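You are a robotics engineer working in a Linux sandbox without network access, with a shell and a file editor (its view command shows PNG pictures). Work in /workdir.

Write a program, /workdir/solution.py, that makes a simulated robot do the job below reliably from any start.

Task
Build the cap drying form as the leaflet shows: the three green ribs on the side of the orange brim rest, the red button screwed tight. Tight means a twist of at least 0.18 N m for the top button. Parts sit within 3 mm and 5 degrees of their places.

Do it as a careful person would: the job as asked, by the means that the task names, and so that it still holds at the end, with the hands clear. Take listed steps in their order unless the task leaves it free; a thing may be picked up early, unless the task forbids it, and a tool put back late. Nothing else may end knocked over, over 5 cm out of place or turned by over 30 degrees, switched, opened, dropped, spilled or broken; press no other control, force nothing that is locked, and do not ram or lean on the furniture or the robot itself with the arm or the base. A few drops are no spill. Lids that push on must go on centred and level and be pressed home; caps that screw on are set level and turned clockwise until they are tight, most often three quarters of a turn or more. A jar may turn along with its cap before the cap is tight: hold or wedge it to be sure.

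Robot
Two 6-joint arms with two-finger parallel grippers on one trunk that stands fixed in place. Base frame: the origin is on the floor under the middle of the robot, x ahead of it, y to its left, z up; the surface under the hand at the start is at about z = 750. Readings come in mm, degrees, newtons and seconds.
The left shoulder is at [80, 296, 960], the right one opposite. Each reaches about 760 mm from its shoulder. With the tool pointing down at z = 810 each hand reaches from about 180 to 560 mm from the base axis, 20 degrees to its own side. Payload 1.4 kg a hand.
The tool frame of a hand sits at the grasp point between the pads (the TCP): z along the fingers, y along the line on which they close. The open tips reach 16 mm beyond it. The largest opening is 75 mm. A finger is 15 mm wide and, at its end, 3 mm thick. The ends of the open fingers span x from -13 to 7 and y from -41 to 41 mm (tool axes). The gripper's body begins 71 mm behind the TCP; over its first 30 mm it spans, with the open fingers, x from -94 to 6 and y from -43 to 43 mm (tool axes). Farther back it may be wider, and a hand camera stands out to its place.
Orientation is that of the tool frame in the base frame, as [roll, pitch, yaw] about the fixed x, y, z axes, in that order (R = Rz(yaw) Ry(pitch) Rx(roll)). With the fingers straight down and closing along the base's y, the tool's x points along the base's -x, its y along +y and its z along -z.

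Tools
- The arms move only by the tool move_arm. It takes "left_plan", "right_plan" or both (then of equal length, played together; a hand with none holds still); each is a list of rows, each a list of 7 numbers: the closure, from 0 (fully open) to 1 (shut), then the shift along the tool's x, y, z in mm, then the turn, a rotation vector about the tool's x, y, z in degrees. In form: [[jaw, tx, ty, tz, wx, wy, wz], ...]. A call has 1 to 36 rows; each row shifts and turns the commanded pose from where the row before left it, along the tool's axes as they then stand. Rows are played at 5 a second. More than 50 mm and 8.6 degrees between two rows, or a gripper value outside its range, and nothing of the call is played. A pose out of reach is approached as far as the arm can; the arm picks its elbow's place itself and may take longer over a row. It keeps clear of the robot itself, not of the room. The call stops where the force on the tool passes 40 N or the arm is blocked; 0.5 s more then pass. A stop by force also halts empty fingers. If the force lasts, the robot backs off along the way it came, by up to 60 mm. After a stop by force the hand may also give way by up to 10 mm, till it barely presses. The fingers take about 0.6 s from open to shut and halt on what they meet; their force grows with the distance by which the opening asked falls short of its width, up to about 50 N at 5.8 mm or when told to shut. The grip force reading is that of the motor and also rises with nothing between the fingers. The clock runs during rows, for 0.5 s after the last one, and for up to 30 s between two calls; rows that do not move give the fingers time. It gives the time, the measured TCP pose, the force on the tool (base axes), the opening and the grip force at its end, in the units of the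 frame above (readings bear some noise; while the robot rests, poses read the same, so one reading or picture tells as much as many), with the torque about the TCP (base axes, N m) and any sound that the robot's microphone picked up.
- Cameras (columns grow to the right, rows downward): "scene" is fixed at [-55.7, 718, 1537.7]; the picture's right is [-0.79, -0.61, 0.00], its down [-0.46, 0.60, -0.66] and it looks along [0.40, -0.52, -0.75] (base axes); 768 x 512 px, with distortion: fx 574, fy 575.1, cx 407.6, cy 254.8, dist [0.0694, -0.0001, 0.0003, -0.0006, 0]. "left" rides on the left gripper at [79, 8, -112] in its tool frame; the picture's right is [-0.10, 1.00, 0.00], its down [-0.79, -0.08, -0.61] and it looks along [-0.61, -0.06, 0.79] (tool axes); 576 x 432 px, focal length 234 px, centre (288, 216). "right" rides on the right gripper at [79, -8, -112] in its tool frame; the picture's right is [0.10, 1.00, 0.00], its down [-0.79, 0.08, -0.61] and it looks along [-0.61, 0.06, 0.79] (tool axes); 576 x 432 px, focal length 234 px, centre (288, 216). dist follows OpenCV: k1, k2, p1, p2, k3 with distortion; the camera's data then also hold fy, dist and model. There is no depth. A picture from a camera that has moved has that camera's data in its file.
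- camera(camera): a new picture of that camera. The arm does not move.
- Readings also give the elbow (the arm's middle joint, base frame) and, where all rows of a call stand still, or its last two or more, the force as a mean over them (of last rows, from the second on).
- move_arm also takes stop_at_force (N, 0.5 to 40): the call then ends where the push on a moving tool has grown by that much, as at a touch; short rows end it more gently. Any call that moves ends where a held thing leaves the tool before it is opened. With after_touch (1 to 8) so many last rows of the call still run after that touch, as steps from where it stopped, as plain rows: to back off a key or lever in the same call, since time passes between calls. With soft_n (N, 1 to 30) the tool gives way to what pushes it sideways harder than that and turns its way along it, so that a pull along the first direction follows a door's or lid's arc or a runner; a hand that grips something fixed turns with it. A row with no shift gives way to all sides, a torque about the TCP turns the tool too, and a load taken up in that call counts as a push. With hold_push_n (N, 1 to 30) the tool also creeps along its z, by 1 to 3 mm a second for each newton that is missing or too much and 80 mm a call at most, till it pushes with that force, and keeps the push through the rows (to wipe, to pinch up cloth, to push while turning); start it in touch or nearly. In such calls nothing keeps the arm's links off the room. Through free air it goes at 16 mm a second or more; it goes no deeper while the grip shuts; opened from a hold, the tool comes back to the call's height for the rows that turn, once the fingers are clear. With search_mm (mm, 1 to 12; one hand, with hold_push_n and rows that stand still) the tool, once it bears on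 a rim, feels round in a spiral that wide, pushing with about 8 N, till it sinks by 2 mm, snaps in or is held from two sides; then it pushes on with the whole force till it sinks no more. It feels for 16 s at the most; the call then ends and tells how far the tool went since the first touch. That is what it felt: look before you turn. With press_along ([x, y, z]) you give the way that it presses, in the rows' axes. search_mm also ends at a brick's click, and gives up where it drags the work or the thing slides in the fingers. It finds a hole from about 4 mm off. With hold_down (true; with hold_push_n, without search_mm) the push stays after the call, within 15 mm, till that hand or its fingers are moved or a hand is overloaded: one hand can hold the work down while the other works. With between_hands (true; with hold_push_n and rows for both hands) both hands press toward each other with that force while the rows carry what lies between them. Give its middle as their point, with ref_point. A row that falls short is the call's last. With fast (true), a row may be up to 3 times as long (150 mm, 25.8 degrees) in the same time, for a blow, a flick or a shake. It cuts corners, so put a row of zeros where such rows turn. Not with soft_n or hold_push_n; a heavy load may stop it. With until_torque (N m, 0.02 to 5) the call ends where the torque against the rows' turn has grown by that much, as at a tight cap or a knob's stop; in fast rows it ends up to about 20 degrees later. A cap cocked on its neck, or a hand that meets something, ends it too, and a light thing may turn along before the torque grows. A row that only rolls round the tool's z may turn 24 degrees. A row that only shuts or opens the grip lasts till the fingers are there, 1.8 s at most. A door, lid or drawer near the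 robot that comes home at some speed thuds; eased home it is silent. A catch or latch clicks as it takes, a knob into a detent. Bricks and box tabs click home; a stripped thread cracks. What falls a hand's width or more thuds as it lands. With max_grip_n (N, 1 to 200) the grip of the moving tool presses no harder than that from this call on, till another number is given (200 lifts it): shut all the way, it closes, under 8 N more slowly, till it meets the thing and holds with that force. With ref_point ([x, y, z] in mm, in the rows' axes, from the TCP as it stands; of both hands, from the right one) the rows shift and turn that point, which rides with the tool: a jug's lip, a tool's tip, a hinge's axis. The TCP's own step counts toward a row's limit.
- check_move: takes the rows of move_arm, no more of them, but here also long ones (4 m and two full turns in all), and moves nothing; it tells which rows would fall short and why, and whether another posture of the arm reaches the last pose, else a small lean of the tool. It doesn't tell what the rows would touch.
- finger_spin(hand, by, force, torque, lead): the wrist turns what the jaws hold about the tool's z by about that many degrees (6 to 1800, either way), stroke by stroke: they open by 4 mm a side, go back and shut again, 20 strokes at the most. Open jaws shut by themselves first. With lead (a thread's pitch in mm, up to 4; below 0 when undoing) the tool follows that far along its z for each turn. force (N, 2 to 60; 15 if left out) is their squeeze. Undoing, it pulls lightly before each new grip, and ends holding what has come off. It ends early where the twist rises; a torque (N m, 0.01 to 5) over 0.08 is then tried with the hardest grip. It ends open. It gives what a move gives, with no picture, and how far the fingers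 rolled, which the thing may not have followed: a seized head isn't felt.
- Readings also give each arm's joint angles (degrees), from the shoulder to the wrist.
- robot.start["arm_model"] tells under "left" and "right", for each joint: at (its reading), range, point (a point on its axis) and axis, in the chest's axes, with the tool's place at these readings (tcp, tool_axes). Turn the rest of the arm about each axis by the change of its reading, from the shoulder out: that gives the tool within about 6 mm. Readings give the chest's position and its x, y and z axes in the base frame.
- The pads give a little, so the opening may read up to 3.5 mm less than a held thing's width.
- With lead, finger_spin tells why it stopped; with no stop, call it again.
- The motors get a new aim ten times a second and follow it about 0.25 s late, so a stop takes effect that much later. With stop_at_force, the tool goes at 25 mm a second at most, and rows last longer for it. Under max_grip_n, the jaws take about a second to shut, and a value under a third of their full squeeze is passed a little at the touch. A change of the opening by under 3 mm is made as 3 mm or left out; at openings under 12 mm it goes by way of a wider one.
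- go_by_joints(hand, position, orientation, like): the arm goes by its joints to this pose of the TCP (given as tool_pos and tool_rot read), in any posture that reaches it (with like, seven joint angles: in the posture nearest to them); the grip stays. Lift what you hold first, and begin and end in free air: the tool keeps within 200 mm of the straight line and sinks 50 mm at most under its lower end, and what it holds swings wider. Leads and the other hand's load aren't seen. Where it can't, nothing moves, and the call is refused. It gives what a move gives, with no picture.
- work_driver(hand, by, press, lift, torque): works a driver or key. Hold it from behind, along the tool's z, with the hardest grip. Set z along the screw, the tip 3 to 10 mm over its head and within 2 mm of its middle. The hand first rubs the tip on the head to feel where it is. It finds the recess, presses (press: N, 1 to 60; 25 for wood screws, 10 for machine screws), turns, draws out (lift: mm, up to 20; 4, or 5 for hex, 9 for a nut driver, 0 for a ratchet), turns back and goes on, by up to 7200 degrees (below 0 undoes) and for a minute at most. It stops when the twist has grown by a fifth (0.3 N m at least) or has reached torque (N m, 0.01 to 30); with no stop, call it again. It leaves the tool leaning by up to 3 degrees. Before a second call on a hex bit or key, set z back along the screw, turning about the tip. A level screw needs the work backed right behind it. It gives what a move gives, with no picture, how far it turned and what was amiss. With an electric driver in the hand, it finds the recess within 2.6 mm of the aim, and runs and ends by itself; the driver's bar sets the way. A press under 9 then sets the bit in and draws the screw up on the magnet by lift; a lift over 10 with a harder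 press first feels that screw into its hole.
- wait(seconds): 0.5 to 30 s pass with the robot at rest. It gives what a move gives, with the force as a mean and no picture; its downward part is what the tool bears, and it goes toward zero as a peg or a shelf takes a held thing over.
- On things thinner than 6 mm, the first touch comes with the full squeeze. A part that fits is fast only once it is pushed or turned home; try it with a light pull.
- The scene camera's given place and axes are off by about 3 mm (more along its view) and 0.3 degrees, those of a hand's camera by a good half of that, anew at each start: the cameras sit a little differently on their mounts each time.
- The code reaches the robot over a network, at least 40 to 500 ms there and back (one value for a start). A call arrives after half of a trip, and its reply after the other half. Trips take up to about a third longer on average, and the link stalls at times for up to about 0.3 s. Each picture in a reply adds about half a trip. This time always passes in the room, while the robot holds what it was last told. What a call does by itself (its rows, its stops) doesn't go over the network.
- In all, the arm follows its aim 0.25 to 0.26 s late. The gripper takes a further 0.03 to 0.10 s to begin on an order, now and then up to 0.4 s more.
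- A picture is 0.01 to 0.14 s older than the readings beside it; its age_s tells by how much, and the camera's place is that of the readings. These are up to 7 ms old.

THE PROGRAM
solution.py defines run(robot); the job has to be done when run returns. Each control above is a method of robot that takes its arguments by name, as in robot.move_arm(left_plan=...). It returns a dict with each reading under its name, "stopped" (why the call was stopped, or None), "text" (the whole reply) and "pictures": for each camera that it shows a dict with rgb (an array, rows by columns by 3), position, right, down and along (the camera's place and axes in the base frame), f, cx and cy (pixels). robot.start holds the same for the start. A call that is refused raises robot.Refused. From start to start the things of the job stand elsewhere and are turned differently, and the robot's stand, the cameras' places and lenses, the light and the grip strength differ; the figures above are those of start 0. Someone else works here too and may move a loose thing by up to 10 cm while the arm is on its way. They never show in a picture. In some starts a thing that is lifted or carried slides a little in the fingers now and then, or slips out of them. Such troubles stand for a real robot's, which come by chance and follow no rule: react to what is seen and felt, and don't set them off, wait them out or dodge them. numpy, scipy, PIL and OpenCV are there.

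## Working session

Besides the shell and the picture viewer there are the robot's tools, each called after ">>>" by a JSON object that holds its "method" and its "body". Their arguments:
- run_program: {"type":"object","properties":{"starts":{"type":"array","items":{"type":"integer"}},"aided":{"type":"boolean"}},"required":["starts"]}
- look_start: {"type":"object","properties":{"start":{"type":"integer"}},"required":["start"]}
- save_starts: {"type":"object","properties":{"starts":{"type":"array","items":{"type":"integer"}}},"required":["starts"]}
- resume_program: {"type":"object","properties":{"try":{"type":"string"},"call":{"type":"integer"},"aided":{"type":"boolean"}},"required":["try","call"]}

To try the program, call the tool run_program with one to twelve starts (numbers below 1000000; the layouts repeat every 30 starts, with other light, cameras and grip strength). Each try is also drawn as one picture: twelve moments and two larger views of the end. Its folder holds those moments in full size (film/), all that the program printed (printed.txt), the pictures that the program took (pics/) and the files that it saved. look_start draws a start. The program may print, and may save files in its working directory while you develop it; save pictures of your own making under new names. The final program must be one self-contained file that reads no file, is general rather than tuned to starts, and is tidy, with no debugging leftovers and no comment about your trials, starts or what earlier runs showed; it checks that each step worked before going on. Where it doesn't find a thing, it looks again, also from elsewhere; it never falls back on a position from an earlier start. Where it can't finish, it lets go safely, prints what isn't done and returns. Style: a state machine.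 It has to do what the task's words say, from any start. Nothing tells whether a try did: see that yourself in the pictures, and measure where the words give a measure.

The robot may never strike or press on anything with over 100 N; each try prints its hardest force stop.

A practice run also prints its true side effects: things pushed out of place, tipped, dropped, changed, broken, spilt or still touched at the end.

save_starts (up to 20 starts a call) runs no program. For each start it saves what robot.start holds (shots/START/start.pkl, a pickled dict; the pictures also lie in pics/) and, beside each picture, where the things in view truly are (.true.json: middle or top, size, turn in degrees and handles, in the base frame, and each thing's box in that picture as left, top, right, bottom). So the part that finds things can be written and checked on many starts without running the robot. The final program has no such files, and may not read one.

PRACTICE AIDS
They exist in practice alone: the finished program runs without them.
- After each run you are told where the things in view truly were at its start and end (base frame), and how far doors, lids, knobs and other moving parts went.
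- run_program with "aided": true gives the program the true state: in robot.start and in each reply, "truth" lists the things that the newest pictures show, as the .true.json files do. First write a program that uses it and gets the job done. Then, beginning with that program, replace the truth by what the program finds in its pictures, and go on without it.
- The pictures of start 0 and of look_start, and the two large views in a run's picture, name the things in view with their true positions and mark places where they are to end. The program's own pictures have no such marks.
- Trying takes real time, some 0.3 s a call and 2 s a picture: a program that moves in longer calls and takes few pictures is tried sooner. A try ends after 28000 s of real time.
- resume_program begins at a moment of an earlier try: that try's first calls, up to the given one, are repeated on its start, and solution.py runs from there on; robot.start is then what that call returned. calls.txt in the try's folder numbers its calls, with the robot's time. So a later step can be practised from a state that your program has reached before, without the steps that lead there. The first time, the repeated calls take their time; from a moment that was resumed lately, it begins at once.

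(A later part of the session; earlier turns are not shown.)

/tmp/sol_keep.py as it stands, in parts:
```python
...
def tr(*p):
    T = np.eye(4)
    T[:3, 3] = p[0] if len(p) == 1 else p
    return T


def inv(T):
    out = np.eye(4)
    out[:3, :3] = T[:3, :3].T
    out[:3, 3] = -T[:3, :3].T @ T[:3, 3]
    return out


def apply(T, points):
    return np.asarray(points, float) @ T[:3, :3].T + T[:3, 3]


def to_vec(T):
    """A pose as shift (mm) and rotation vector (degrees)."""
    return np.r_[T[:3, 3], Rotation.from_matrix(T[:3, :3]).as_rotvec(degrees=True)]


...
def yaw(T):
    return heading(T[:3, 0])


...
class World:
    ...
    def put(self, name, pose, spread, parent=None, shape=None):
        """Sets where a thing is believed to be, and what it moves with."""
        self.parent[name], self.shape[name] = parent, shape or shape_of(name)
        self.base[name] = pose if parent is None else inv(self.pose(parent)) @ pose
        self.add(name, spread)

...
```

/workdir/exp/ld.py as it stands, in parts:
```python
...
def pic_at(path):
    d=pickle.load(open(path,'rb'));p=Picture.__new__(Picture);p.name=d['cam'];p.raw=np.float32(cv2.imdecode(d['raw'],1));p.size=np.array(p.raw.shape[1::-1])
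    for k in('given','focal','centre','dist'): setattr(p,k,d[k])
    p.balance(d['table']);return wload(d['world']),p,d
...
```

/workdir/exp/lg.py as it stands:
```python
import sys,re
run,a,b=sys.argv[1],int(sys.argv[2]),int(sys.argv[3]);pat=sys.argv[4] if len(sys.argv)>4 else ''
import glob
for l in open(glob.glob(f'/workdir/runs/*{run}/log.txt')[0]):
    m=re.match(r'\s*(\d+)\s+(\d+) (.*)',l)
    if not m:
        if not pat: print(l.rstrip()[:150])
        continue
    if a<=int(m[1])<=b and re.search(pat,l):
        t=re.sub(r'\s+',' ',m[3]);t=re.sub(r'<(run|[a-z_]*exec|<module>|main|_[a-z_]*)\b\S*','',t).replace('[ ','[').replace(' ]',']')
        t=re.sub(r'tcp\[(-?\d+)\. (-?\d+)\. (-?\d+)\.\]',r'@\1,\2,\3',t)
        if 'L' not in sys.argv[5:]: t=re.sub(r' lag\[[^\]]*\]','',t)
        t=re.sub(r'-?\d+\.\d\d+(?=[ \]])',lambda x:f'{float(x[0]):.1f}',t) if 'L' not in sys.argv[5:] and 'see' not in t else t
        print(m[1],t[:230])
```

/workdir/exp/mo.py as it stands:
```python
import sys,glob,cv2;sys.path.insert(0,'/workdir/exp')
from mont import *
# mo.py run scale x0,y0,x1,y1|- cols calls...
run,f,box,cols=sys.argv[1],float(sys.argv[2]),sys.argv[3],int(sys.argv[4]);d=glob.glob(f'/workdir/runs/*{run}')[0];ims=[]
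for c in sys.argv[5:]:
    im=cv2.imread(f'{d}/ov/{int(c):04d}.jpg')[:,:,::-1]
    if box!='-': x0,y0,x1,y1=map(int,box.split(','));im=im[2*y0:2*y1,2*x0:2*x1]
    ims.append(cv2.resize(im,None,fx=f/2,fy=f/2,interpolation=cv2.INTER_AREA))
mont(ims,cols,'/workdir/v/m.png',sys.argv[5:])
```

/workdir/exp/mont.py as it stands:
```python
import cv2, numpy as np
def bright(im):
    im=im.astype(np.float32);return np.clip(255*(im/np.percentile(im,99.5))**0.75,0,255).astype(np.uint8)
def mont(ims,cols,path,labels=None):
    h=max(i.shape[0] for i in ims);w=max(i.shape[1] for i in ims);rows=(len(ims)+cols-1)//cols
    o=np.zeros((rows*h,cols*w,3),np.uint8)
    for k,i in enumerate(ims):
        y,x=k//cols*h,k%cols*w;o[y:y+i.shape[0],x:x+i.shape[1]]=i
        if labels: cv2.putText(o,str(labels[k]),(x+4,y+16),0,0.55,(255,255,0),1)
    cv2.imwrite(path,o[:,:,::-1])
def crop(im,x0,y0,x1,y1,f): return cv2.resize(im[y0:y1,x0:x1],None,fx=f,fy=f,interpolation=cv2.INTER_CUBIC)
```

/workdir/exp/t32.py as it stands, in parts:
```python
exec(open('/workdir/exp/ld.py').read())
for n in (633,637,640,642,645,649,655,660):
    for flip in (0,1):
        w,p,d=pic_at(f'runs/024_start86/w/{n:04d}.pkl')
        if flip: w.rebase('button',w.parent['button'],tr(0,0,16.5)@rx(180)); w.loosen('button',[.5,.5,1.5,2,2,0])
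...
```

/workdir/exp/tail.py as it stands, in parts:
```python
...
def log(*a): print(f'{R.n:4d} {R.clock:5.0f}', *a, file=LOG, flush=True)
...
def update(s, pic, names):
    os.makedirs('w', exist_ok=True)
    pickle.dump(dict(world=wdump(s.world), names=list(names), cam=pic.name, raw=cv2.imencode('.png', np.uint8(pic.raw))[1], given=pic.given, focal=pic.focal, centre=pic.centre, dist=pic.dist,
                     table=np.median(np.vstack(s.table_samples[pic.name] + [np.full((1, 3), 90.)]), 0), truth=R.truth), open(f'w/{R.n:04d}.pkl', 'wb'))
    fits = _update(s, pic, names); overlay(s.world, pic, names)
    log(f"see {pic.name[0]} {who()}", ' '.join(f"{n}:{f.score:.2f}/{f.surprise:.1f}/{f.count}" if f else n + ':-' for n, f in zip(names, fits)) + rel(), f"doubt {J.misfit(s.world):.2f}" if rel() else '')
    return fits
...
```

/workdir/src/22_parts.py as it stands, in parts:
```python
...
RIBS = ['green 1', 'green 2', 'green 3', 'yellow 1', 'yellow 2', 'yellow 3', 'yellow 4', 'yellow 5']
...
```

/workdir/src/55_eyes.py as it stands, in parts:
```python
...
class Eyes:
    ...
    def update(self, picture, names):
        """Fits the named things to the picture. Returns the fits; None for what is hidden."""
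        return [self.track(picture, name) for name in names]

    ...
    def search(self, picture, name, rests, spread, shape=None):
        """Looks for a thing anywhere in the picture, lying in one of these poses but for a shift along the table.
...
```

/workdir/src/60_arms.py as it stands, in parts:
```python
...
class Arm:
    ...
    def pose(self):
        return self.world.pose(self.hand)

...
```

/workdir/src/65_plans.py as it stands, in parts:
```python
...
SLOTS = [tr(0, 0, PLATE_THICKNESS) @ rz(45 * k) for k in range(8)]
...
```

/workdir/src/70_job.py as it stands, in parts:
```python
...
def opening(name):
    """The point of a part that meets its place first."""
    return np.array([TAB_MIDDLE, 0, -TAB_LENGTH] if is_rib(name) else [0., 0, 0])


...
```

View /workdir/v/ends.png

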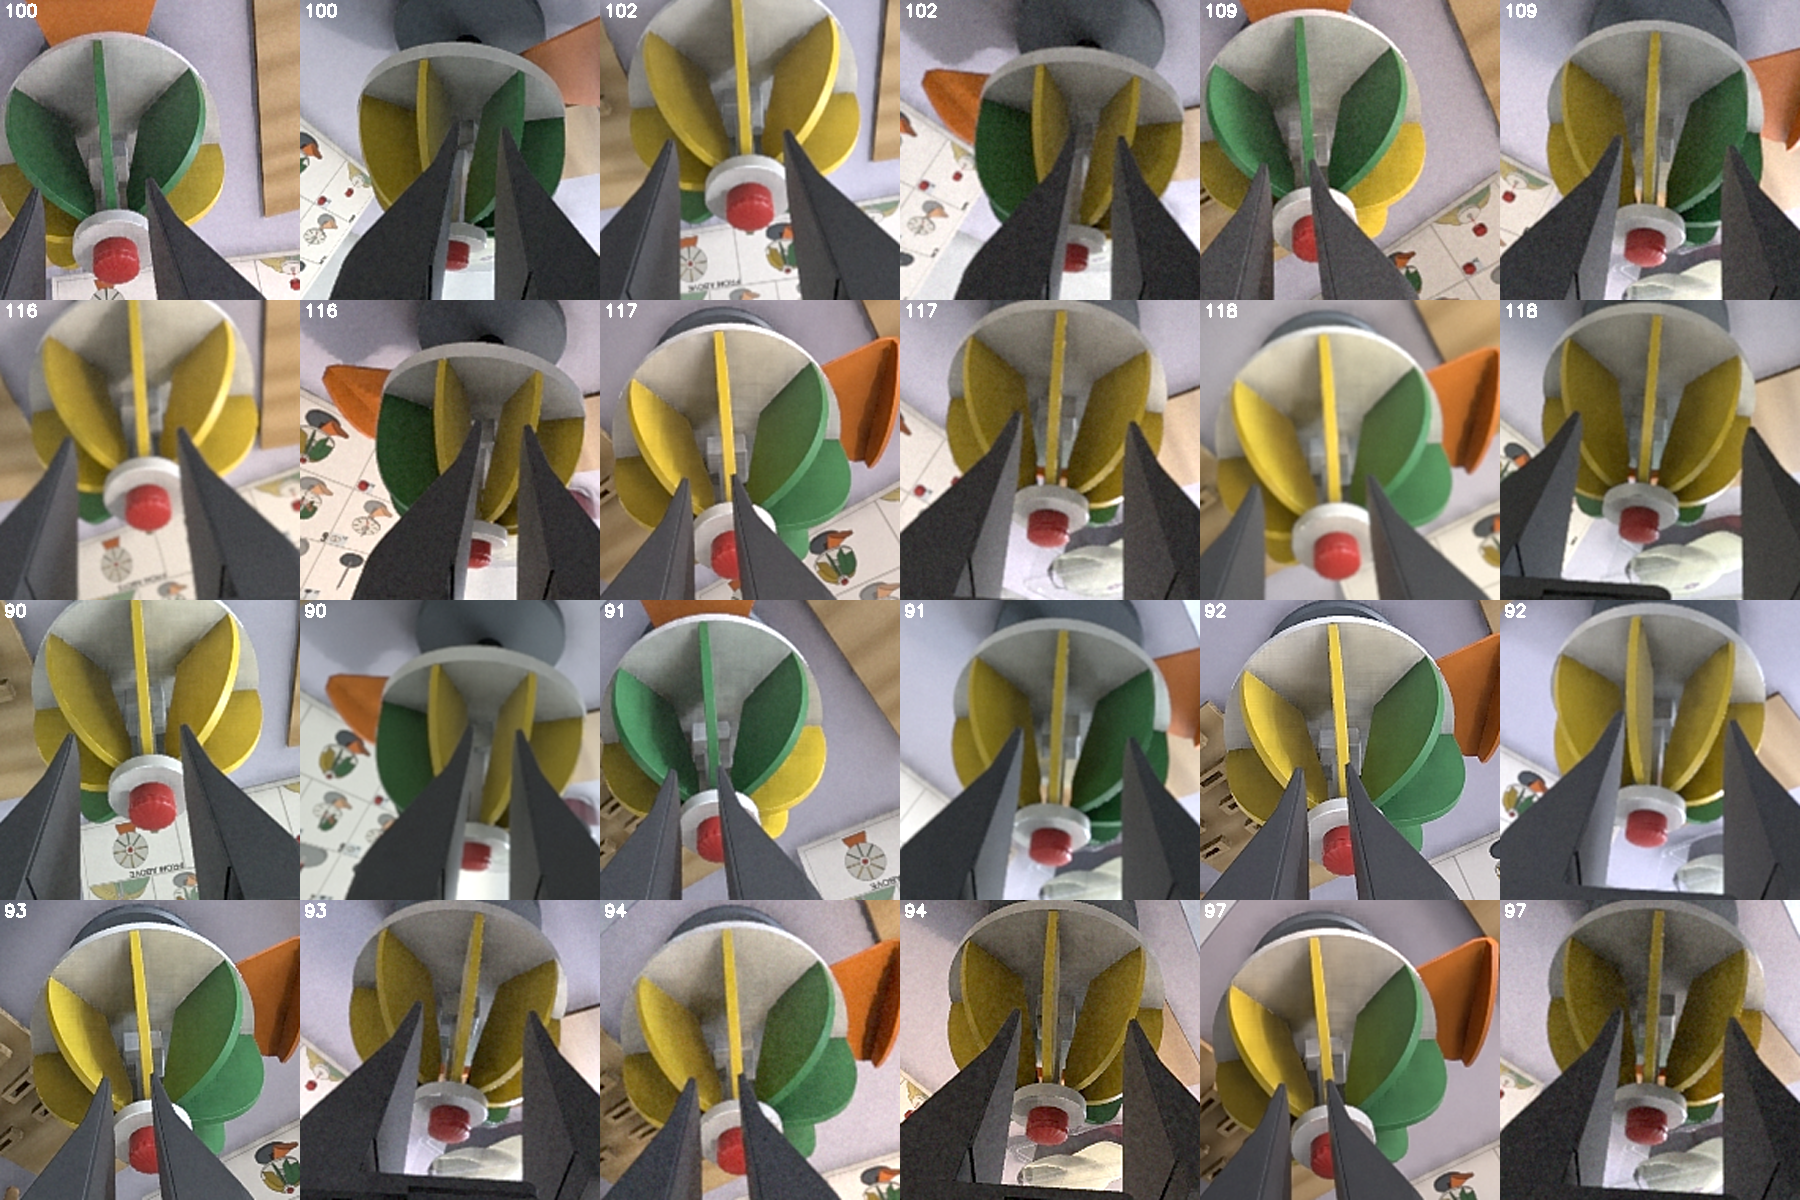

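```bash
cd /workdir; export OMP_NUM_THREADS=1 OPENBLAS_NUM_THREADS=1
cat > exp/ins3.py <<'EOF'
import sys,re,glob,numpy as np
for run in sys.argv[1:]:
  tot=0;bad=0
  for f in sorted(glob.glob(f'/workdir/runs/{run}_start*/log.txt')):
    seq=None
    for l in open(f):
        if '=== STATE' in l or 'TROUBLE' in l:
            if seq is not None:
                tot+=1
                if 'TROUBLE' in l or len(seq)>6:
                    bad+='TROUBLE' in l
                    print(f.split('/')[-2][4:],head,'FAIL' if 'TROUBLE' in l else 'ok',' '.join(f'({a[0]:.1f},{a[1]:.1f},{a[2]:.1f})' for a in seq))
                seq=None
            if 'STATE insert' in l: seq=[];w=l.split();head=w[0]+' '+' '.join(w[5:8])
        elif seq is not None and 'press<insert' in l:
            m=re.search(r'rel\[([^\]]*)\]',l)
            if m: seq.append([float(x) for x in m[1].split()])
  print(run,'insertions',tot,'failed',bad)
EOF
python3 exp/ins3.py 024 025
```

```text
start63 72 sleeve left tilt62 FAIL (0.7,-0.7,190.1) (0.2,-0.2,186.5) (-0.7,0.5,182.5)
start74 535 yellow 1 right ok (-1.4,1.8,11.3) (2.1,-0.4,11.4) (1.0,0.1,10.0) (0.5,-0.5,14.3) (0.7,-1.3,9.2) (1.1,0.1,7.1) (-0.2,-0.8,4.9) (0.0,-0.4,2.2)
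start76 662 button right tilt48 ok (0.7,1.3,7.6) (0.5,1.3,7.7) (0.9,0.8,7.6) (1.0,0.5,7.8) (1.0,0.7,7.7) (0.9,0.6,7.7) (0.7,1.4,7.6) (1.0,0.5,7.9) (1.1,0.6,7.8)
start77 209 green 3 right ok (-3.6,-1.5,9.8) (-3.2,-0.4,9.2) (2.5,0.4,10.0) (2.2,-0.1,6.1) (1.4,1.1,4.5) (1.5,0.3,8.8) (1.3,0.7,4.7) (0.9,0.3,0.2)
start77 465 yellow 1 left ok (0.1,-0.1,10.4) (-2.0,-0.1,13.1) (0.8,0.1,9.6) (-0.1,-0.2,7.2) (0.1,0.4,5.5) (-0.7,-0.4,7.6) (0.0,0.7,5.1) (-0.4,-0.2,1.6)
start77 644 button left tilt42 ok (0.5,-1.0,7.9) (2.7,0.8,7.5) (2.4,0.5,7.3) (1.6,-0.1,7.5) (1.7,-0.1,7.3) (1.4,-0.2,7.5) (1.8,-0.1,7.3) (1.3,-0.2,7.5) (1.4,-0.4,7.3)
start78 448 yellow 5 right ok (-0.9,-0.2,11.9) (-0.5,0.4,21.4) (0.9,0.4,9.0) (0.3,-0.4,8.1) (-0.4,0.3,11.6) (-1.9,-1.2,13.2) (2.1,1.7,12.4) (0.8,0.3,9.3) (-0.2,-0.4,11.3) (1.4,2.1,14.3) (1.2,0.4,9.1) (0.8,1.0,7.3) (0.2,-0.0,11.9) (0.5,0.5,6.4) (1.1,0.0,2.0)
start80 402 yellow 5 left ok (1.4,0.8,10.6) (-0.6,0.2,12.6) (-0.0,1.1,7.9) (-0.1,1.1,5.5) (0.5,-0.1,4.0) (0.6,0.1,7.7) (0.2,-0.2,4.4)
start81 330 green 2 left FAIL (-1.3,-1.1,10.5) (0.9,0.3,11.1) (0.2,-0.4,10.1) (1.5,0.8,10.3) (1.4,-0.6,10.3) (-0.1,0.5,11.3) (-0.9,-0.9,10.2) (0.4,2.0,10.7) (-0.9,0.5,9.9) (2.3,2.1,10.4) (1.0,-0.6,10.0) (1.2,2.3,10.5) (0.7,2.2,7.2) (0.7,1.8,6.6) (0.7,1.9,7.2) (1.0,1.7,6.6)
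start81 363 green 2 left FAIL (-0.5,-1.7,11.3) (0.8,1.5,11.7) (-0.6,0.1,10.4) (1.7,2.6,11.5) (0.7,0.7,8.7) (0.5,0.7,8.3) (0.3,2.1,8.7) (0.8,1.9,7.8) (0.9,1.9,8.5) (0.9,1.7,7.8) (1.1,1.5,8.7) (1.2,1.6,7.7) (0.6,1.9,8.4) (0.9,1.7,7.7) (1.2,1.6,8.2) (0.6,2.0,7.4)
start81 399 green 2 left FAIL (-2.2,-1.2,11.1) (1.2,2.7,11.0) (0.5,0.4,8.6) (0.4,0.3,8.5) (0.9,1.2,9.0) (0.3,0.8,8.3) (0.5,0.8,8.9) (0.9,0.4,8.1) (0.6,1.1,8.7) (0.8,0.7,8.2) (0.3,1.3,8.9) (0.3,0.7,8.4) (0.4,1.4,8.8) (0.8,0.6,8.3) (0.1,0.9,8.8) (-0.1,0.8,8.2)
start81 430 green 2 left ok (-1.7,-1.9,11.4) (1.8,2.0,11.4) (0.8,1.5,8.5) (0.8,1.6,8.0) (0.8,2.2,8.4) (1.2,1.7,7.4) (1.2,1.9,8.0) (1.2,1.9,7.3) (1.4,2.3,7.8) (1.6,2.5,1.8)
start81 469 green 3 left ok (-0.1,-3.0,11.0) (-0.7,2.4,11.7) (-0.1,0.4,11.3) (-0.4,1.6,11.9) (-0.3,-0.1,11.1) (-0.0,1.4,11.8) (0.1,0.8,10.9) (-0.2,1.9,11.6) (1.1,-1.0,6.5) (-0.1,-0.3,1.4)
start81 517 green 1 left ok (3.3,-2.2,10.9) (-2.3,1.4,11.5) (-0.1,0.8,8.8) (-0.0,-0.3,7.3) (-0.5,1.3,9.9) (-0.5,-0.1,6.1) (0.2,0.1,5.6) (0.2,0.8,7.9) (0.1,0.3,5.4) (0.2,0.6,1.8)
start82 684 button right tilt48 ok (2.4,-0.3,8.3) (1.6,1.0,8.4) (1.9,1.1,8.3) (0.8,-0.1,8.3) (1.8,1.1,8.3) (-0.5,-2.0,7.8) (-0.9,-1.2,7.6) (-0.8,-1.0,7.8) (-0.9,-1.0,7.7)
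start85 478 yellow 1 right ok (-2.8,2.6,9.6) (-2.6,2.9,9.4) (-1.0,0.0,9.6) (-0.7,0.1,8.7) (2.6,-3.3,10.9) (3.1,-1.4,5.6) (2.5,-1.2,0.2)
start86 703 button left tilt40 ok (1.2,-2.3,9.1) (-0.4,0.9,10.0) (0.9,-0.9,8.8) (-1.5,1.6,9.1) (1.0,0.4,9.0) (-2.4,2.2,9.7) (-0.2,-0.0,9.0)
024 insertions 198 failed 4
start102 70 sleeve left tilt62 ok (-0.9,-1.6,190.4) (-1.1,-1.3,190.1) (-0.5,-1.6,189.8) (-0.6,-1.5,189.3) (-0.4,-1.9,189.0) (-1.5,-3.0,188.9) (-0.9,-0.9,172.0)
start117 211 green 3 right FAIL (-1.7,-2.5,9.0) (-2.3,-1.6,8.9) (-2.6,-1.4,8.8) (-2.9,-1.9,8.5) (-3.3,-2.0,8.5) (-3.5,-2.3,8.4) (-4.4,-2.2,8.3) (-4.8,-2.6,8.1) (-5.3,-3.2,8.0)
start118 415 yellow 4 right ok (-1.8,-1.2,12.2) (0.3,0.7,13.1) (-1.0,-1.3,12.4) (1.7,2.3,14.6) (-1.5,-0.7,11.6) (3.9,1.5,11.9) (3.9,0.6,5.4) (3.5,0.3,2.0)
start118 485 yellow 3 right FAIL (-3.6,1.0,9.2) (-3.3,0.8,8.7) (-4.5,-0.1,8.2) (-5.9,0.1,7.6) (-7.1,-0.0,7.2) (-7.8,-0.1,7.3) (-8.7,0.0,7.4) (-9.9,-0.2,7.0) (-11.1,-0.1,7.1)
start90 265 green 2 left ok (3.1,-0.6,10.3) (-1.2,-1.6,11.7) (-0.7,-1.4,10.0) (-1.9,0.4,13.7) (-0.1,0.1,7.9) (-0.7,-0.2,5.5) (-0.1,-0.2,3.3)
start91 328 green 3 right ok (-0.5,-1.8,10.3) (0.6,0.4,12.2) (-2.0,-1.9,11.3) (1.4,1.3,11.5) (1.4,-0.0,8.6) (1.5,-1.1,6.8) (1.6,-1.3,2.8)
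start91 448 yellow 4 right ok (-1.9,2.0,9.7) (-2.8,0.8,9.5) (1.8,-1.2,9.9) (0.7,-1.1,9.4) (1.7,-0.7,10.3) (1.2,-0.0,9.4) (1.3,-1.4,10.8) (1.0,0.8,7.0) (2.4,0.2,-0.4)
start92 221 green 3 right FAIL (0.1,1.5,9.1) (-0.5,1.2,7.6) (-2.5,2.2,7.2) (-2.9,2.1,6.9) (-2.2,2.7,7.1) (-3.5,2.2,7.0) (-3.5,2.9,6.8) (-4.7,5.6,6.6) (-8.8,9.2,6.6)
start92 359 green 2 left ok (1.9,-1.4,10.7) (-1.0,1.5,15.1) (-0.7,1.4,8.7) (-0.3,0.9,9.4) (0.7,-0.9,14.7) (-1.5,0.3,7.0) (-0.3,1.0,7.0) (-0.4,0.1,5.4) (-1.1,-0.5,0.2)
start93 232 green 3 right FAIL (-2.8,-3.0,9.2) (-1.9,-1.5,8.9) (-1.4,-2.0,8.7) (-2.4,-1.9,8.3) (-3.0,-2.0,8.2) (-3.6,-2.1,7.8) (-4.1,-2.3,7.8) (-4.2,-2.8,7.4) (-4.8,-3.0,7.3)
start93 294 green 3 left FAIL (-1.6,-2.1,9.3) (-2.0,-1.6,9.0) (-2.1,-1.6,8.8) (-2.2,-1.9,8.4) (-2.1,-2.6,8.4) (-2.0,-3.1,8.0) (-2.9,-3.3,7.7) (-3.6,-3.5,7.6) (-3.8,-4.2,7.3)
start93 392 green 1 left ok (0.3,-2.4,9.4) (-0.0,-2.5,9.2) (-0.8,2.9,10.0) (-1.6,1.8,9.5) (-0.5,2.1,10.2) (-0.0,0.5,6.0) (0.1,0.5,1.4)
start93 548 yellow 2 right FAIL (-1.1,2.5,9.1) (-2.0,2.0,8.6) (-2.9,1.6,8.1) (-4.1,2.1,7.5) (-4.5,2.8,7.0) (-5.6,2.7,7.3) (-6.4,3.4,6.8) (-7.2,4.0,6.7) (-8.2,4.8,6.4)
start93 649 yellow 1 left FAIL (3.0,0.7,7.4) (3.1,0.5,7.0) (3.0,0.6,6.5) (3.9,1.2,6.3) (4.2,0.9,6.0) (4.4,0.3,5.6) (4.5,0.2,5.4) (5.0,-0.2,5.4) (5.2,0.1,5.2)
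start94 273 green 2 left ok (2.0,-1.1,10.2) (-0.8,0.0,12.3) (-0.3,-0.5,10.4) (1.2,0.2,13.4) (0.1,1.0,8.6) (0.4,0.4,6.6) (0.3,0.9,1.4)
start97 222 green 3 right FAIL (-3.1,-2.4,9.4) (-2.0,-2.4,8.9) (-2.0,-2.6,8.7) (-1.8,-3.3,8.7) (-2.9,-2.6,8.2) (-2.8,-3.0,8.0) (-2.8,-3.4,7.6) (-2.5,-4.5,7.5) (-3.0,-4.6,7.2)
start97 597 yellow 2 right FAIL (-3.4,0.7,9.6) (-3.5,0.3,9.0) (-4.0,0.0,8.5) (-5.1,1.2,7.7) (-6.1,0.0,7.3) (-7.6,-0.0,7.2) (-9.5,0.5,7.0) (-10.2,0.2,6.5) (-12.3,0.7,6.4)
025 insertions 193 failed 9
```

```bash
cd /workdir; python3 exp/lg.py 025_start116 548 640 | cut -c1-165 | grep -v -E "check_things<survey (board|disc|button)"; echo; python3 exp/lg.py 025_start92 458 475 | cut -c1-165; echo; python3 exp/lg.py 025_start118 228 240 | cut -c1-165
```

```text
548 l slide<take n10 @258,-68,831 F[-0.8 0.2 -0.2] w28.1 
549 see l take<pick yellow 2:0.86/0.9/75 
550 l jaws<close_on n2 @258,-68,831 F[0.2 0.4 -0.1] w5.1 
551 l slide<pick n16 @257,-66,855 F[0.4 0.2 -0.1] w5.0 
551 === STATE carry yellow 2 left tilt10 lift0 slot4 cost8.1 cpu88
552 see l carry yellow 2:0.85/1.3/65 
553 l travel<carry n24 @383,164,961 F[0.9 -0.6 -0.4] w5.0 rel[14.2 0.7 36.2 0.2 -0.1 0.2] 
553 === STATE align yellow 2 left tilt10 lift0 slot4 cost8.1 cpu88
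554 see l watch<align plate:0.71/1.5/149 yellow 2:0.79/1.4/67 rel[14.4 0.29 37.28 0.07 -0.64 0.56] doubt 0.49
555 l slide<hover n15 @385,178,941 F[-1.1 0.6 -1.] w5.0 rel[0.5 -0.2 16.8 0.0 -0.1 -0.1] 
556 see l watch<hover plate:0.59/0.9/99 yellow 2:0.60/0.5/50 rel[0.82 0.02 16.92 0.15 -0.12 -0.06] doubt 0.50
557 l slide<hover n10 @385,178,941 F[-1.2 0.1 -0.8] w5.0 rel[-0.0 0.5 17.2 0.1 -0.0 0.0] 
558 see l watch<hover plate:0.60/1.1/94 yellow 2:0.74/0.4/49 rel[-0.39 0.44 17.35 0.15 -0.01 0.04] doubt 0.52
559 l slide<hover n10 @385,178,941 F[0.8 -0.2 0.] w5.0 rel[-0.2 0.5 17.4 0.2 -0.1 -0.1] 
560 see l watch<hover plate:0.54/0.6/96 yellow 2:0.75/0.2/49 rel[-0.42 0.52 17.36 0.17 -0.1 -0.16] doubt 0.54
560 === STATE insert yellow 2 left tilt10 lift0 slot4 cost8.1 cpu89
561 l press<insert n13 @385,177,931 F[0.2 0.9 0.7] w5.0 rel[0.6 0.5 7.5 0.3 -0. 0.1] 
562 l press<insert n12 @385,178,925 F[0.5 1. -0.5] w5.0 rel[-0.4 0.5 1.8 0.1 -0.0 0.1] 
562 === STATE lower yellow 2 left tilt10 lift0 slot4 cost8.1 cpu89
563 l press<lower n12 @385,178,923 F[1.6 0.1 1.2] w5.0 rel[0.1 1.3 -0.3 0.5 0.0 0.0] 
563 === STATE release yellow 2 left tilt10 lift0 slot4 cost8.1 cpu89
564 l release n10 @385,177,923 F[0.4 1.7 -0.2] w5.0 rel[0.6 1.6 -0.2 0.6 0. 0.1] 
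565 l jaws<release n2 @385,177,923 F[0.7 0.6 0.3] w16.1 rel[0.5 1.5 -0.2 0.6 0.0 0.1] 
566 l withdraw<release n16 @385,177,965 F[0.7 0.2 -0.5] w16.1 rel[0. 0. 0. -0. -0. 0.] 
566 === STATE verify yellow 2 left tilt10 lift0 slot4 cost8.1 cpu89
567 see l verify plate:0.63/2.4/128 yellow 2:0.74/3.0/28 rel[-0.42 -3.1 -2.54 -0.77 -0.79 -1.84] doubt 1.02
569 l travel<observe n42 @316,198,1023 F[-0.4 0.8 -0.8] w16.1 rel[-0.4 -3.1 -2.5 -0.8 -0.8 -1.8] 
570 see l verify plate:0.53/0.8/56 yellow 2:0.77/3.1/65 rel[0.3 -3.08 2.29 -0.91 -2.32 -1.82] doubt 0.49
570 TROUBLE the yellow 2 is not fully down
570 === STATE recover yellow 2 left tilt10 lift0 slot4 cost8.1 cpu90
570 === STATE survey yellow 2 left tilt10 lift0 slot4 cost8.1 cpu90
571 l travel<overlook n18 @287,304,952 F[0.1 0.1 0.2] w16.1 rel[0.3 -3.1 2.3 -0.9 -2.3 -1.8] 
572 see l check_things<survey foot:0.84/0.6/76 rel[0.31 -3.08 2.31 -0.91 -2.33 -1.82] doubt 0.49
572 === STATE plan yellow 2 left tilt10 lift0 slot4 cost8.1 cpu90
572 === STATE pick yellow 2 left tilt0 lift0 slot4 cost10.1 cpu90
573 l jaws<pick n2 @287,304,952 F[-0.1 0.7 0.3] w28.1 rel[0.3 -3.1 2.3 -0.9 -2.3 -1.8] 
574 l travel<pick n33 @383,181,969 F[-1. 0.2 -0.3] w28.1 rel[0.3 -3.1 2.3 -0.9 -2.3 -1.8] 
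575 see l sight<pick plate:0.75/1.2/161 yellow 2:0.41/1.9/56 rel[0.31 -3.09 2.31 -0.92 -2.33 -1.83] doubt 2.10
575 TROUBLE the yellow 2 is not where it was
575 === STATE recover yellow 2 left tilt0 lift0 slot4 cost10.1 cpu91
576 l withdraw<clear n13 @383,181,992 F[-1.1 0.9 -0.8] w28.1 rel[0.3 -3.1 2.3 -0.9 -2.3 -1.8] 
576 === STATE survey yellow 2 left tilt0 lift0 slot4 cost10.1 cpu91
578 l travel<overlook n39 @328,169,983 F[0.3 -0.6 -0.7] w28.1 rel[0.3 -3.1 2.3 -0.9 -2.3 -1.8] 
579 see l check_things<survey foot:0.78/0.6/45 rel[0.31 -3.09 2.31 -0.92 -2.33 -1.82] doubt 2.10
579 see l check_things<survey yellow 2:0.85/1.2/52 rel[0.72 -1.81 2.36 -1.06 -2.22 -1.52] doubt 0.99
579 === STATE plan yellow 2 left tilt0 lift0 slot4 cost10.1 cpu92
579 === STATE pick yellow 2 left tilt10 lift0 slot4 cost12.7 cpu92
580 l jaws<pick n2 @329,169,984 F[-0.2 0.5 0.1] w28.1 rel[0.7 -1.8 2.4 -1.1 -2.2 -1.5] 
582 l travel<pick n40 @386,187,986 F[-1.1 -0.5 -0.4] w28.1 rel[0.7 -1.8 2.4 -1.1 -2.2 -1.5] 
583 see l sight<pick plate:0.62/0.9/119 yellow 2:0.76/0.8/41 rel[0.6 -2.88 2.38 -1.03 -2.22 -1.45] doubt 1.00
584 l slide<take n14 @387,186,962 F[-0.7 -0.2 -0.1] w28.1 rel[0.6 -2.9 2.4 -1.0 -2.2 -1.4] 
585 see l sight<take plate:0.56/0.6/92 yellow 2:0.27/1.5/41 rel[0.59 -2.96 2.39 -1.02 -2.22 -1.44] doubt 0.99
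585 TROUBLE the yellow 2 is not where it was
585 === STATE recover yellow 2 left tilt10 lift0 slot4 cost12.7 cpu92
586 l withdraw<clear n14 @387,187,992 F[0.3 0.8 0.4] w28.1 rel[0.6 -3.0 2.4 -1.0 -2.2 -1.4] 
586 === STATE survey yellow 2 left tilt10 lift0 slot4 cost12.7 cpu93
588 l travel<overlook n40 @328,168,983 F[0.5 -0.7 1.3] w28.1 rel[0.6 -3.0 2.4 -1.0 -2.2 -1.4] 
589 see l check_things<survey foot:0.81/0.3/47 rel[0.59 -2.96 2.39 -1.02 -2.22 -1.44] doubt 0.99
589 see l check_things<survey yellow 2:0.87/1.5/52 rel[1.08 -2.69 2.56 -0.95 -2.16 -1.39] doubt 0.63
589 === STATE plan yellow 2 left tilt10 lift0 slot4 cost12.7 cpu93
589 === STATE pick yellow 2 left tilt0 lift0 slot4 cost14.0 cpu93
590 l jaws<pick n2 @328,169,983 F[0.4 -1.1 0.6] w28.1 rel[1.1 -2.7 2.6 -0.9 -2.2 -1.4] 
592 l travel<pick n41 @386,179,970 F[0.9 -0.3 -0.3] w28.1 rel[1.1 -2.7 2.6 -0.9 -2.2 -1.4] 
593 see l sight<pick plate:0.75/1.4/159 yellow 2:0.41/2.8/57 rel[1.29 -2.58 2.61 -0.92 -2.16 -1.34] doubt 2.13
593 TROUBLE the yellow 2 is not where it was
593 === STATE recover yellow 2 left tilt0 lift0 slot4 cost14.0 cpu94
594 l withdraw<clear n13 @385,179,994 F[0.2 0.2 0.4] w28.1 rel[1.3 -2.6 2.6 -0.9 -2.2 -1.3] 
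594 === STATE survey yellow 2 left tilt0 lift0 slot4 cost14.0 cpu94
596 l travel<overlook n39 @327,167,983 F[0.4 0.1 -0.8] w28.1 rel[1.3 -2.6 2.6 -0.9 -2.2 -1.3] 
597 see l check_things<survey foot:0.77/0.5/48 rel[1.28 -2.59 2.6 -0.92 -2.16 -1.34] doubt 2.13
597 see l check_things<survey yellow 2:0.83/0.4/51 rel[1.3 -2.4 2.6 -0.9 -2.15 -1.59] doubt 0.94
597 === STATE plan yellow 2 left tilt0 lift0 slot4 cost14.0 cpu94
597 === STATE pick yellow 2 left tilt20 lift0 slot4 cost14.2 cpu94
598 l jaws<pick n2 @328,167,983 F[-0.6 -0.3 0.3] w28.1 rel[1.3 -2.4 2.6 -0.9 -2.1 -1.6] 
600 l travel<pick n41 @387,186,986 F[-0.2 0.9 -0.8] w28.1 rel[1.3 -2.4 2.6 -0.9 -2.1 -1.6] 
601 see l sight<pick plate:0.58/1.2/55 yellow 2:0.59/1.8/39 rel[1.89 -4.9 2.71 -0.98 -2.2 -3.81] doubt 0.55
602 l slide<take n14 @385,185,964 F[1.8 -0.9 0.6] w28.1 rel[1.9 -4.9 2.7 -1.0 -2.2 -3.8] 
603 see l sight<take plate:0.46/0.7/41 yellow 2:0.54/1.3/47 rel[1.72 -4.78 2.65 -0.92 -2.17 -4.08] doubt 0.49
604 l slide<take n14 @385,186,944 F[0.1 0.4 0.] w28.1 rel[1.7 -4.8 2.6 -0.9 -2.2 -4.1] 
605 see l take<pick yellow 2:- rel[1.72 -4.78 2.65 -0.92 -2.17 -4.08] doubt 0.49
606 l slide<take n10 @385,185,942 F[0. -0.1 -0.2] w28.1 rel[1.7 -4.8 2.6 -0.9 -2.2 -4.1] 
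607 see l take<pick yellow 2:0.36/1.7/48 rel[1.72 -4.78 2.65 -0.92 -2.17 -4.08] doubt 0.49
608 l jaws<close_on n2 @386,185,942 F[-0.1 -0.1 -0.5] w5.0 rel[1.7 -4.8 2.6 -0.9 -2.2 -4.1] 
608 === STATE lower yellow 2 left tilt20 lift0 slot4 cost14.2 cpu96
609 l press<lower n14 @387,183,941 F[-0.2 0.2 2.] w5.0 rel[1.9 0.4 0.8 0.3 -0.6 0.0] 
610 l press<lower n11 @387,183,941 F[-0.3 1. 1.4] w5.0 rel[1.1 0.6 0.9 0.2 -0.4 0.1] 
611 l press<lower n27 @387,183,941 F[-0.1 0.3 3.1] w5.0 rel[1.6 0.7 0.8 0.4 -0.5 0.2] 
612 l press<lower n27 @387,182,941 F[2.1 -0.4 2.] w5.0 rel[2.5 0.6 1.0 0.5 -0.4 0.0] 
612 === STATE release yellow 2 left tilt20 lift0 slot4 cost14.2 cpu96
613 l release n10 @387,182,941 F[-0.5 0.1 1.2] w5.0 rel[2.6 0.4 1.0 0.4 -0.5 0.2] 
614 l jaws<release n2 @387,182,941 F[0.5 0.2 0.4] w16.1 rel[2.4 0.7 1.1 0.5 -0.5 0.1] 
615 l withdraw<release n16 @387,182,984 F[0.9 -0.3 -0.3] w16.1 rel[0. 0. 0. 0. -0. 0.] 
615 === STATE verify yellow 2 left tilt20 lift0 slot4 cost14.2 cpu96
616 see l verify plate:0.55/0.9/61 yellow 2:0.72/0.6/28 rel[-0.04 -0.03 -0.48 0.54 -0.14 -0.2] doubt 1.01
618 l travel<observe n41 @319,196,1026 F[1.3 -1. 1.2] w16.1 rel[-0.0 -0.0 -0.5 0.5 -0.1 -0.2] 
619 see l verify plate:0.56/1.0/64 yellow 2:0.76/1.2/62 rel[0.31 -0.28 0.36 0.36 -0.51 -0.22] doubt 0.50
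619 === STATE plan yellow 2 left tilt20 lift0 slot4 cost14.2 cpu97
619 === STATE inspect yellow 2 left tilt20 lift0 slot4 cost14.2 cpu97
620 l travel<overlook n18 @321,240,1019 F[0.4 -0.5 -0.9] w16.1 rel[0.2 -0.2 0.3 0.3 -0.3 -0.2] 
621 see l inspect plate:0.75/0.9/147 green 3:0.81/0.6/14 green 2:- green 1:- yellow 5:0.84/0.9/72 yellow 4:0.91/0.4/81 yellow 3:0.79/0.5/58 yellow 1:0.90/1.3/35 yell
622 l travel<park n20 @249,436,1056 F[0. 0. -0.3] w16.1 rel[0.3 0.1 0.2 1.9 -0.3 -0.2] 
623 r travel<overlook n29 @305,102,982 F[-0.6 -2.3 -1.2] w16.1 rel[0.3 0.1 0.2 1.9 -0.3 -0.2] 
624 see r inspect plate:0.73/0.7/89 green 3:0.90/0.6/44 green 2:- green 1:- yellow 5:- yellow 4:0.83/1.3/32 yellow 3:0.86/1.0/69 yellow 1:- yellow 2:0.93/1.7/27 rel[
624 === STATE plan yellow 2 left tilt20 lift0 slot4 cost14.2 cpu98
624 === STATE pick disc left tilt48 lift0 slotNone cost7.1 cpu98
625 r travel<park n29 @247,-443,1062 F[0. 0.5 -0.5] w16.1 
626 l jaws<pick n2 @249,436,1056 F[-1. 0. 1.2] w74.7 
628 l travel<pick n39 @483,-35,817 F[-0.2 -0.7 0.3] w74.7 
629 see l sight<pick disc:0.93/1.5/84 
630 l slide<take n14 @484,-35,796 F[-0.4 -0.3 0.5] w74.7 
631 see l sight<take disc:0.84/1.4/81 
632 l slide<take n13 @486,-35,777 F[-0.8 2. 0.8] w74.7 
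633 see l take<pick disc:0.80/0.3/71 
634 l jaws<close_on n2 @485,-35,777 F[-1.2 0.2 -0.7] w49.8 
635 l slide<pick n16 @481,-33,797 F[0.8 -0.5 -0.6] w49.8 
635 === STATE carry disc left tilt48 lift0 slotNone cost7.1 cpu99
636 see l carry disc:0.70/0.7/69 
637 l travel<carry n33 @395,233,1019 F[-0.9 -1. -0.6] w49.8 rel[1.6 -1.1 40.8 -0.5 -0.3 0.1] 
637 === STATE align disc left tilt48 lift0 slotNone cost7.1 cpu99
638 see l watch<align foot:0.49/0.9/61 disc:0.74/0.6/68 rel[0.51 -1.23 40.52 -0. 0.37 0.11] doubt 1.15
639 r travel<observe n36 @403,124,1072 F[1.2 0.9 0.4] w16.1 rel[0.5 -1.2 40.4 -0.0 0.4 0.1] 
640 see r watch<align foot:0.74/1.7/30 disc:0.67/0.4/39 rel[0.23 -0.99 40.4 -0.05 0.28 0.12] doubt 0.42

458 l slide<take n14 @445,8,946 F[-1.7 0.8 -0.1] w28.1 
459 see l sight<take plate:0.81/0.8/128 yellow 5:0.64/0.6/49 
460 l slide<take n13 @447,8,929 F[1.7 -0.8 1.3] w28.1 
461 see l take<pick yellow 5:0.79/0.5/56 
462 l slide<take n10 @446,8,927 F[-1.9 1.2 0.] w28.1 
463 see l take<pick yellow 5:0.75/0.7/55 
464 l jaws<close_on n2 @446,7,929 F[-1.6 1.6 -1.1] w5.0 
465 l slide<pick n16 @446,6,964 F[3.8 -2.3 0.3] w5.0 
465 === STATE carry yellow 5 left tilt20 lift0 slot6 cost13.2 cpu71
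466 see l carry yellow 5:0.77/0.4/75 
466 TROUBLE a pose is beyond the reach of the left arm
466 === STATE recover yellow 5 left tilt20 lift0 slot6 cost13.2 cpu71
466 === STATE survey yellow 5 left tilt20 lift0 slot6 cost13.2 cpu71
468 l travel<park n41 @257,425,1045 F[0.2 0. 0.1] w5.0 
469 r travel<overlook n27 @359,-0,971 F[-1.3 -2.4 -1.1] w16.2 
470 see r check_things<survey board:0.96/1.5/63 
470 see r check_things<survey foot:0.83/1.1/79 
470 see r check_things<survey disc:0.96/0.8/58 
470 see r check_things<survey button:- 
470 === STATE plan yellow 5 left tilt20 lift0 slot6 cost13.2 cpu71
470 === STATE carry yellow 5 left tilt20 lift0 slot5 cost5.5 cpu72
471 r travel<park n27 @256,-425,1046 F[-0.3 -0.5 -0.8] w16.2 
472 see l carry yellow 5:0.93/0.6/79 
474 l travel<carry n42 @448,-9,966 F[-3.9 2.3 -1.5] w5.0 rel[15.7 -0.2 37.1 0.3 -0.1 -0.2] 
474 === STATE align yellow 5 left tilt20 lift0 slot5 cost5.5 cpu72
475 see l watch<align plate:0.86/1.2/137 yellow 5:0.82/0.3/79 rel[16.49 -0.66 37.39 0.35 0.11 -0.06] doubt 0.50

228 l travel<observe n61 @302,221,978 F[1.1 0.3 -1.] w16.0 rel[-0.2 0.1 -1.7 0.2 0.7 0.1] 
229 see l verify plate:0.85/2.4/254 green 1:0.81/1.3/81 rel[-0.22 -0.21 -1.1 -0.16 0.52 0.09] doubt 0.39
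229 === STATE plan green 1 left tilt10 lift0 slot3 cost11.1 cpu46
229 === STATE pick green 3 left tilt10 lift0 slot1 cost7.5 cpu47
230 l jaws<pick n2 @303,219,980 F[-0.8 -0.1 0.6] w28.0 
231 l travel<pick n30 @309,-73,878 F[-1.2 0.7 0.2] w28.0 
232 see l sight<pick green 3:0.75/2.5/68 
233 l slide<take n15 @310,-75,851 F[0.5 -0.6 1.2] w28.0 
234 see l sight<take green 3:0.48/1.0/76 
235 l slide<take n13 @310,-75,832 F[0.8 -1. 1.] w28.0 
236 see l take<pick green 3:0.81/3.3/84 
237 l slide<take n10 @308,-72,826 F[0.2 0.8 1.] w28.0 
238 see l take<pick green 3:0.78/1.3/87 
238 TROUBLE the hand does not get down to the green 3
238 === STATE recover green 3 left tilt10 lift0 slot1 cost7.5 cpu48
239 l withdraw<clear n16 @310,-59,864 F[-0.2 0. -0.9] w28.0 
239 === STATE survey green 3 left tilt10 lift0 slot1 cost7.5 cpu48
```

```bash
cd /workdir; export OMP_NUM_THREADS=1 OPENBLAS_NUM_THREADS=1; python3 exp/mo.py 025_start116 0.55 - 3 560 567 570 575 579 619; cat > exp/t33.py <<'EOF'
exec(open('/workdir/exp/ld.py').read())
R='runs/025_start116/w/'
def off(w,n='yellow 2',k=4):
    at=tr(opening(n));return to_vec(inv(w.pose('plate')@SLOTS[k]@at)@w.pose(n)@at)
for n in (554,560,567,570,575,579,583,601,616,619,621,624):
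    w,p,d=pic_at(R+f'{n:04d}.pkl');print(n,'plate',w.pose('plate')[:3,3],f'yaw {yaw(w.pose("plate")):.1f}','tilt',w.pose('plate')[:2,2]*57.3,'rib',apply(w.pose('yellow 2'),opening('yellow 2')),off(w))
for n in (567,570):
  for extra in (False,True):
    w,p,d=pic_at(R+f'{n:04d}.pkl');e=Eyes(None,w)
    w.put('yellow 2',w.pose('plate')@SLOTS[4],[0.7,0.7,2,1.5,1.5,1],'plate')
    names=['plate']+([r for r in RIBS if r!='yellow 2'] if extra else [])+['yellow 2']
    fs=e.update(p,names);print(n,extra,[f and f'{f.score:.2f}/{f.surprise:.1f}/{f.count}' for f in fs],off(w))
EOF
python3 exp/t33.py
```

```text
554 plate [395.1  233.28 854.3 ] yaw 77.9 tilt [ 1.13 -0.33] rib [379.77 154.45 890.83] [14.24  0.71 36.17  0.21 -0.15  0.21]
560 plate [395.2  233.17 854.29] yaw 77.7 tilt [ 1.19 -0.24] rib [382.   168.72 872.16] [-0.21  0.51 17.36  0.17 -0.09 -0.15]
567 plate [395.2  233.16 854.29] yaw 77.6 tilt [ 1.19 -0.23] rib [381.09 168.68 854.82] [ 0.  0.  0. -0. -0.  0.]
570 plate [395.25 233.11 854.29] yaw 77.8 tilt [ 1.18 -0.23] rib [378.33 169.66 852.35] [-0.42 -3.1  -2.54 -0.77 -0.79 -1.84]
575 plate [395.25 233.35 854.29] yaw 77.9 tilt [ 1.18 -0.21] rib [378.36 169.16 857.22] [ 0.31 -3.08  2.31 -0.91 -2.33 -1.82]
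579 plate [394.96 233.1  854.29] yaw 78.3 tilt [ 1.17 -0.2 ] rib [378.59 168.78 857.21] [ 0.31 -3.09  2.31 -0.92 -2.33 -1.83]
583 plate [395.07 232.95 854.3 ] yaw 78.4 tilt [ 1.19 -0.21] rib [379.9  167.96 857.24] [ 0.72 -1.81  2.36 -1.06 -2.22 -1.52]
601 plate [395.21 232.5  854.32] yaw 78.3 tilt [ 1.16 -0.22] rib [379.25 167.08 857.49] [ 1.3  -2.4   2.6  -0.9  -2.15 -1.59]
616 plate [395.41 232.49 854.31] yaw 78.5 tilt [ 1.12 -0.2 ] rib [382.24 167.82 854.84] [ 0.  0.  0.  0. -0.  0.]
619 plate [395.46 232.45 854.31] yaw 78.5 tilt [ 1.1 -0.2] rib [382.23 167.84 854.36] [-0.04 -0.03 -0.48  0.54 -0.14 -0.2 ]
621 plate [395.28 232.62 854.3 ] yaw 78.5 tilt [ 1.11 -0.21] rib [381.82 167.81 855.09] [ 0.18 -0.25  0.27  0.34 -0.3  -0.22]
624 plate [395.25 232.73 854.3 ] yaw 78.5 tilt [ 1.11 -0.23] rib [382.13 167.72 854.98] [ 0.33  0.14  0.19  1.87 -0.35 -0.2 ]
567 False ['0.64/2.4/127', '0.66/0.2/34'] [-0.05  0.07 -0.43  0.11  0.19  0.05]
567 True ['0.64/2.4/127', '0.92/1.1/35', '0.65/2.3/74', '0.75/2.8/65', '0.76/0.6/25', '0.71/2.8/64', '0.81/2.1/67', '0.94/1.8/43', '0.65/0.6/34'] [-0.04 -0.62 -0.49 -0.21  0.43 -0.52]
570 False ['0.54/0.7/64', '0.80/1.6/64'] [ 0.46 -1.43  1.09 -0.6  -1.58 -0.88]
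570 True ['0.54/0.7/64', '0.65/1.0/54', '0.61/0.8/26', '0.72/1.7/28', '0.74/1.1/58', '0.84/2.9/97', '0.69/0.1/69', '0.76/0.8/74', '0.77/1.5/64'] [ 0.57 -1.28  1.14 -0.77 -1.47 -0.77]
```

View /workdir/v/m.png

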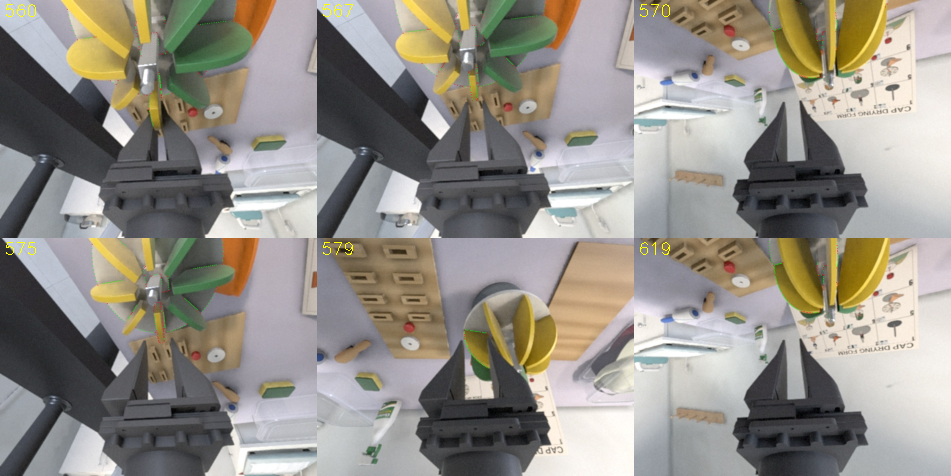

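```bash
cd /workdir; export OMP_NUM_THREADS=1 OPENBLAS_NUM_THREADS=1
cat > exp/tq.py <<'EOF'
import re,glob,sys,numpy as np
for f in sorted(glob.glob(f'/workdir/runs/{sys.argv[1]}_start*/log.txt')):
    strokes=[];z=[]
    for l in open(f):
        if 'STATE tighten' in l: strokes.append([])
        m=re.search(r'tighten.* M(-?[0-9.]+)',l)
        if m and 'STATE' not in l: strokes[-1].append(float(m[1]))
    free=np.concatenate(strokes[:-1]) if len(strokes)>1 else np.array([np.nan])
    print(f.split('/')[-2][4:],f'strokes {len(strokes)} earlier mean {free.mean():.2f} sd {free.std():.2f} max {free.max():.2f} n {len(free)} | last({len(strokes[-1])})',' '.join(f'{x:.2f}' for x in strokes[-1][-14:]))
EOF
python3 exp/tq.py 025
```

```text
start100 strokes 4 earlier mean 0.05 sd 0.03 max 0.14 n 161 | last(5) -0.01 0.12 0.42 0.12 0.54
start102 strokes 3 earlier mean 0.04 sd 0.03 max 0.10 n 106 | last(40) 0.06 0.06 0.00 0.04 0.04 0.04 0.11 0.18 0.09 0.30 0.33 0.32 0.68 0.75
start109 strokes 4 earlier mean 0.05 sd 0.03 max 0.13 n 120 | last(19) 0.08 0.04 0.05 0.07 0.06 0.09 0.03 0.05 0.09 0.08 0.16 0.24 0.36 0.49
start116 strokes 3 earlier mean 0.04 sd 0.03 max 0.11 n 106 | last(30) 0.10 0.02 0.00 0.03 0.10 0.09 0.06 0.13 0.13 0.29 0.26 0.28 0.40 0.57
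start117 strokes 4 earlier mean 0.05 sd 0.03 max 0.11 n 132 | last(9) 0.03 0.03 0.09 0.13 0.19 0.24 0.23 0.40 0.41
start118 strokes 3 earlier mean 0.03 sd 0.03 max 0.09 n 105 | last(35) 0.06 0.07 0.08 0.01 0.07 0.04 0.02 0.01 0.04 0.08 0.27 0.24 0.38 0.44
start90 strokes 2 earlier mean 0.05 sd 0.03 max 0.11 n 55 | last(56) 0.06 0.06 0.08 0.00 0.03 0.04 0.04 0.01 0.12 0.00 0.25 0.31 0.40 0.36
start91 strokes 2 earlier mean 0.05 sd 0.03 max 0.10 n 48 | last(22) 0.03 0.07 0.04 0.06 0.07 0.04 0.06 0.10 0.11 0.11 0.17 0.30 0.38 0.41
start92 strokes 3 earlier mean 0.04 sd 0.03 max 0.09 n 86 | last(38) 0.08 0.07 0.08 0.07 0.09 0.09 0.08 0.10 0.04 0.09 0.11 0.14 0.44 0.47
start93 strokes 4 earlier mean 0.04 sd 0.03 max 0.14 n 143 | last(14) -0.03 -0.04 0.00 0.00 0.01 0.02 0.05 0.13 0.06 0.12 0.10 0.17 0.40 0.37
start94 strokes 3 earlier mean 0.06 sd 0.07 max 0.46 n 92 | last(9) 0.02 0.22 0.09 0.21 0.14 0.31 0.53 0.27 0.36
start97 strokes 3 earlier mean 0.06 sd 0.03 max 0.14 n 99 | last(37) 0.15 0.13 0.17 0.18 0.20 0.23 0.20 0.33 0.26 0.31 0.31 0.24 0.26 0.43
```

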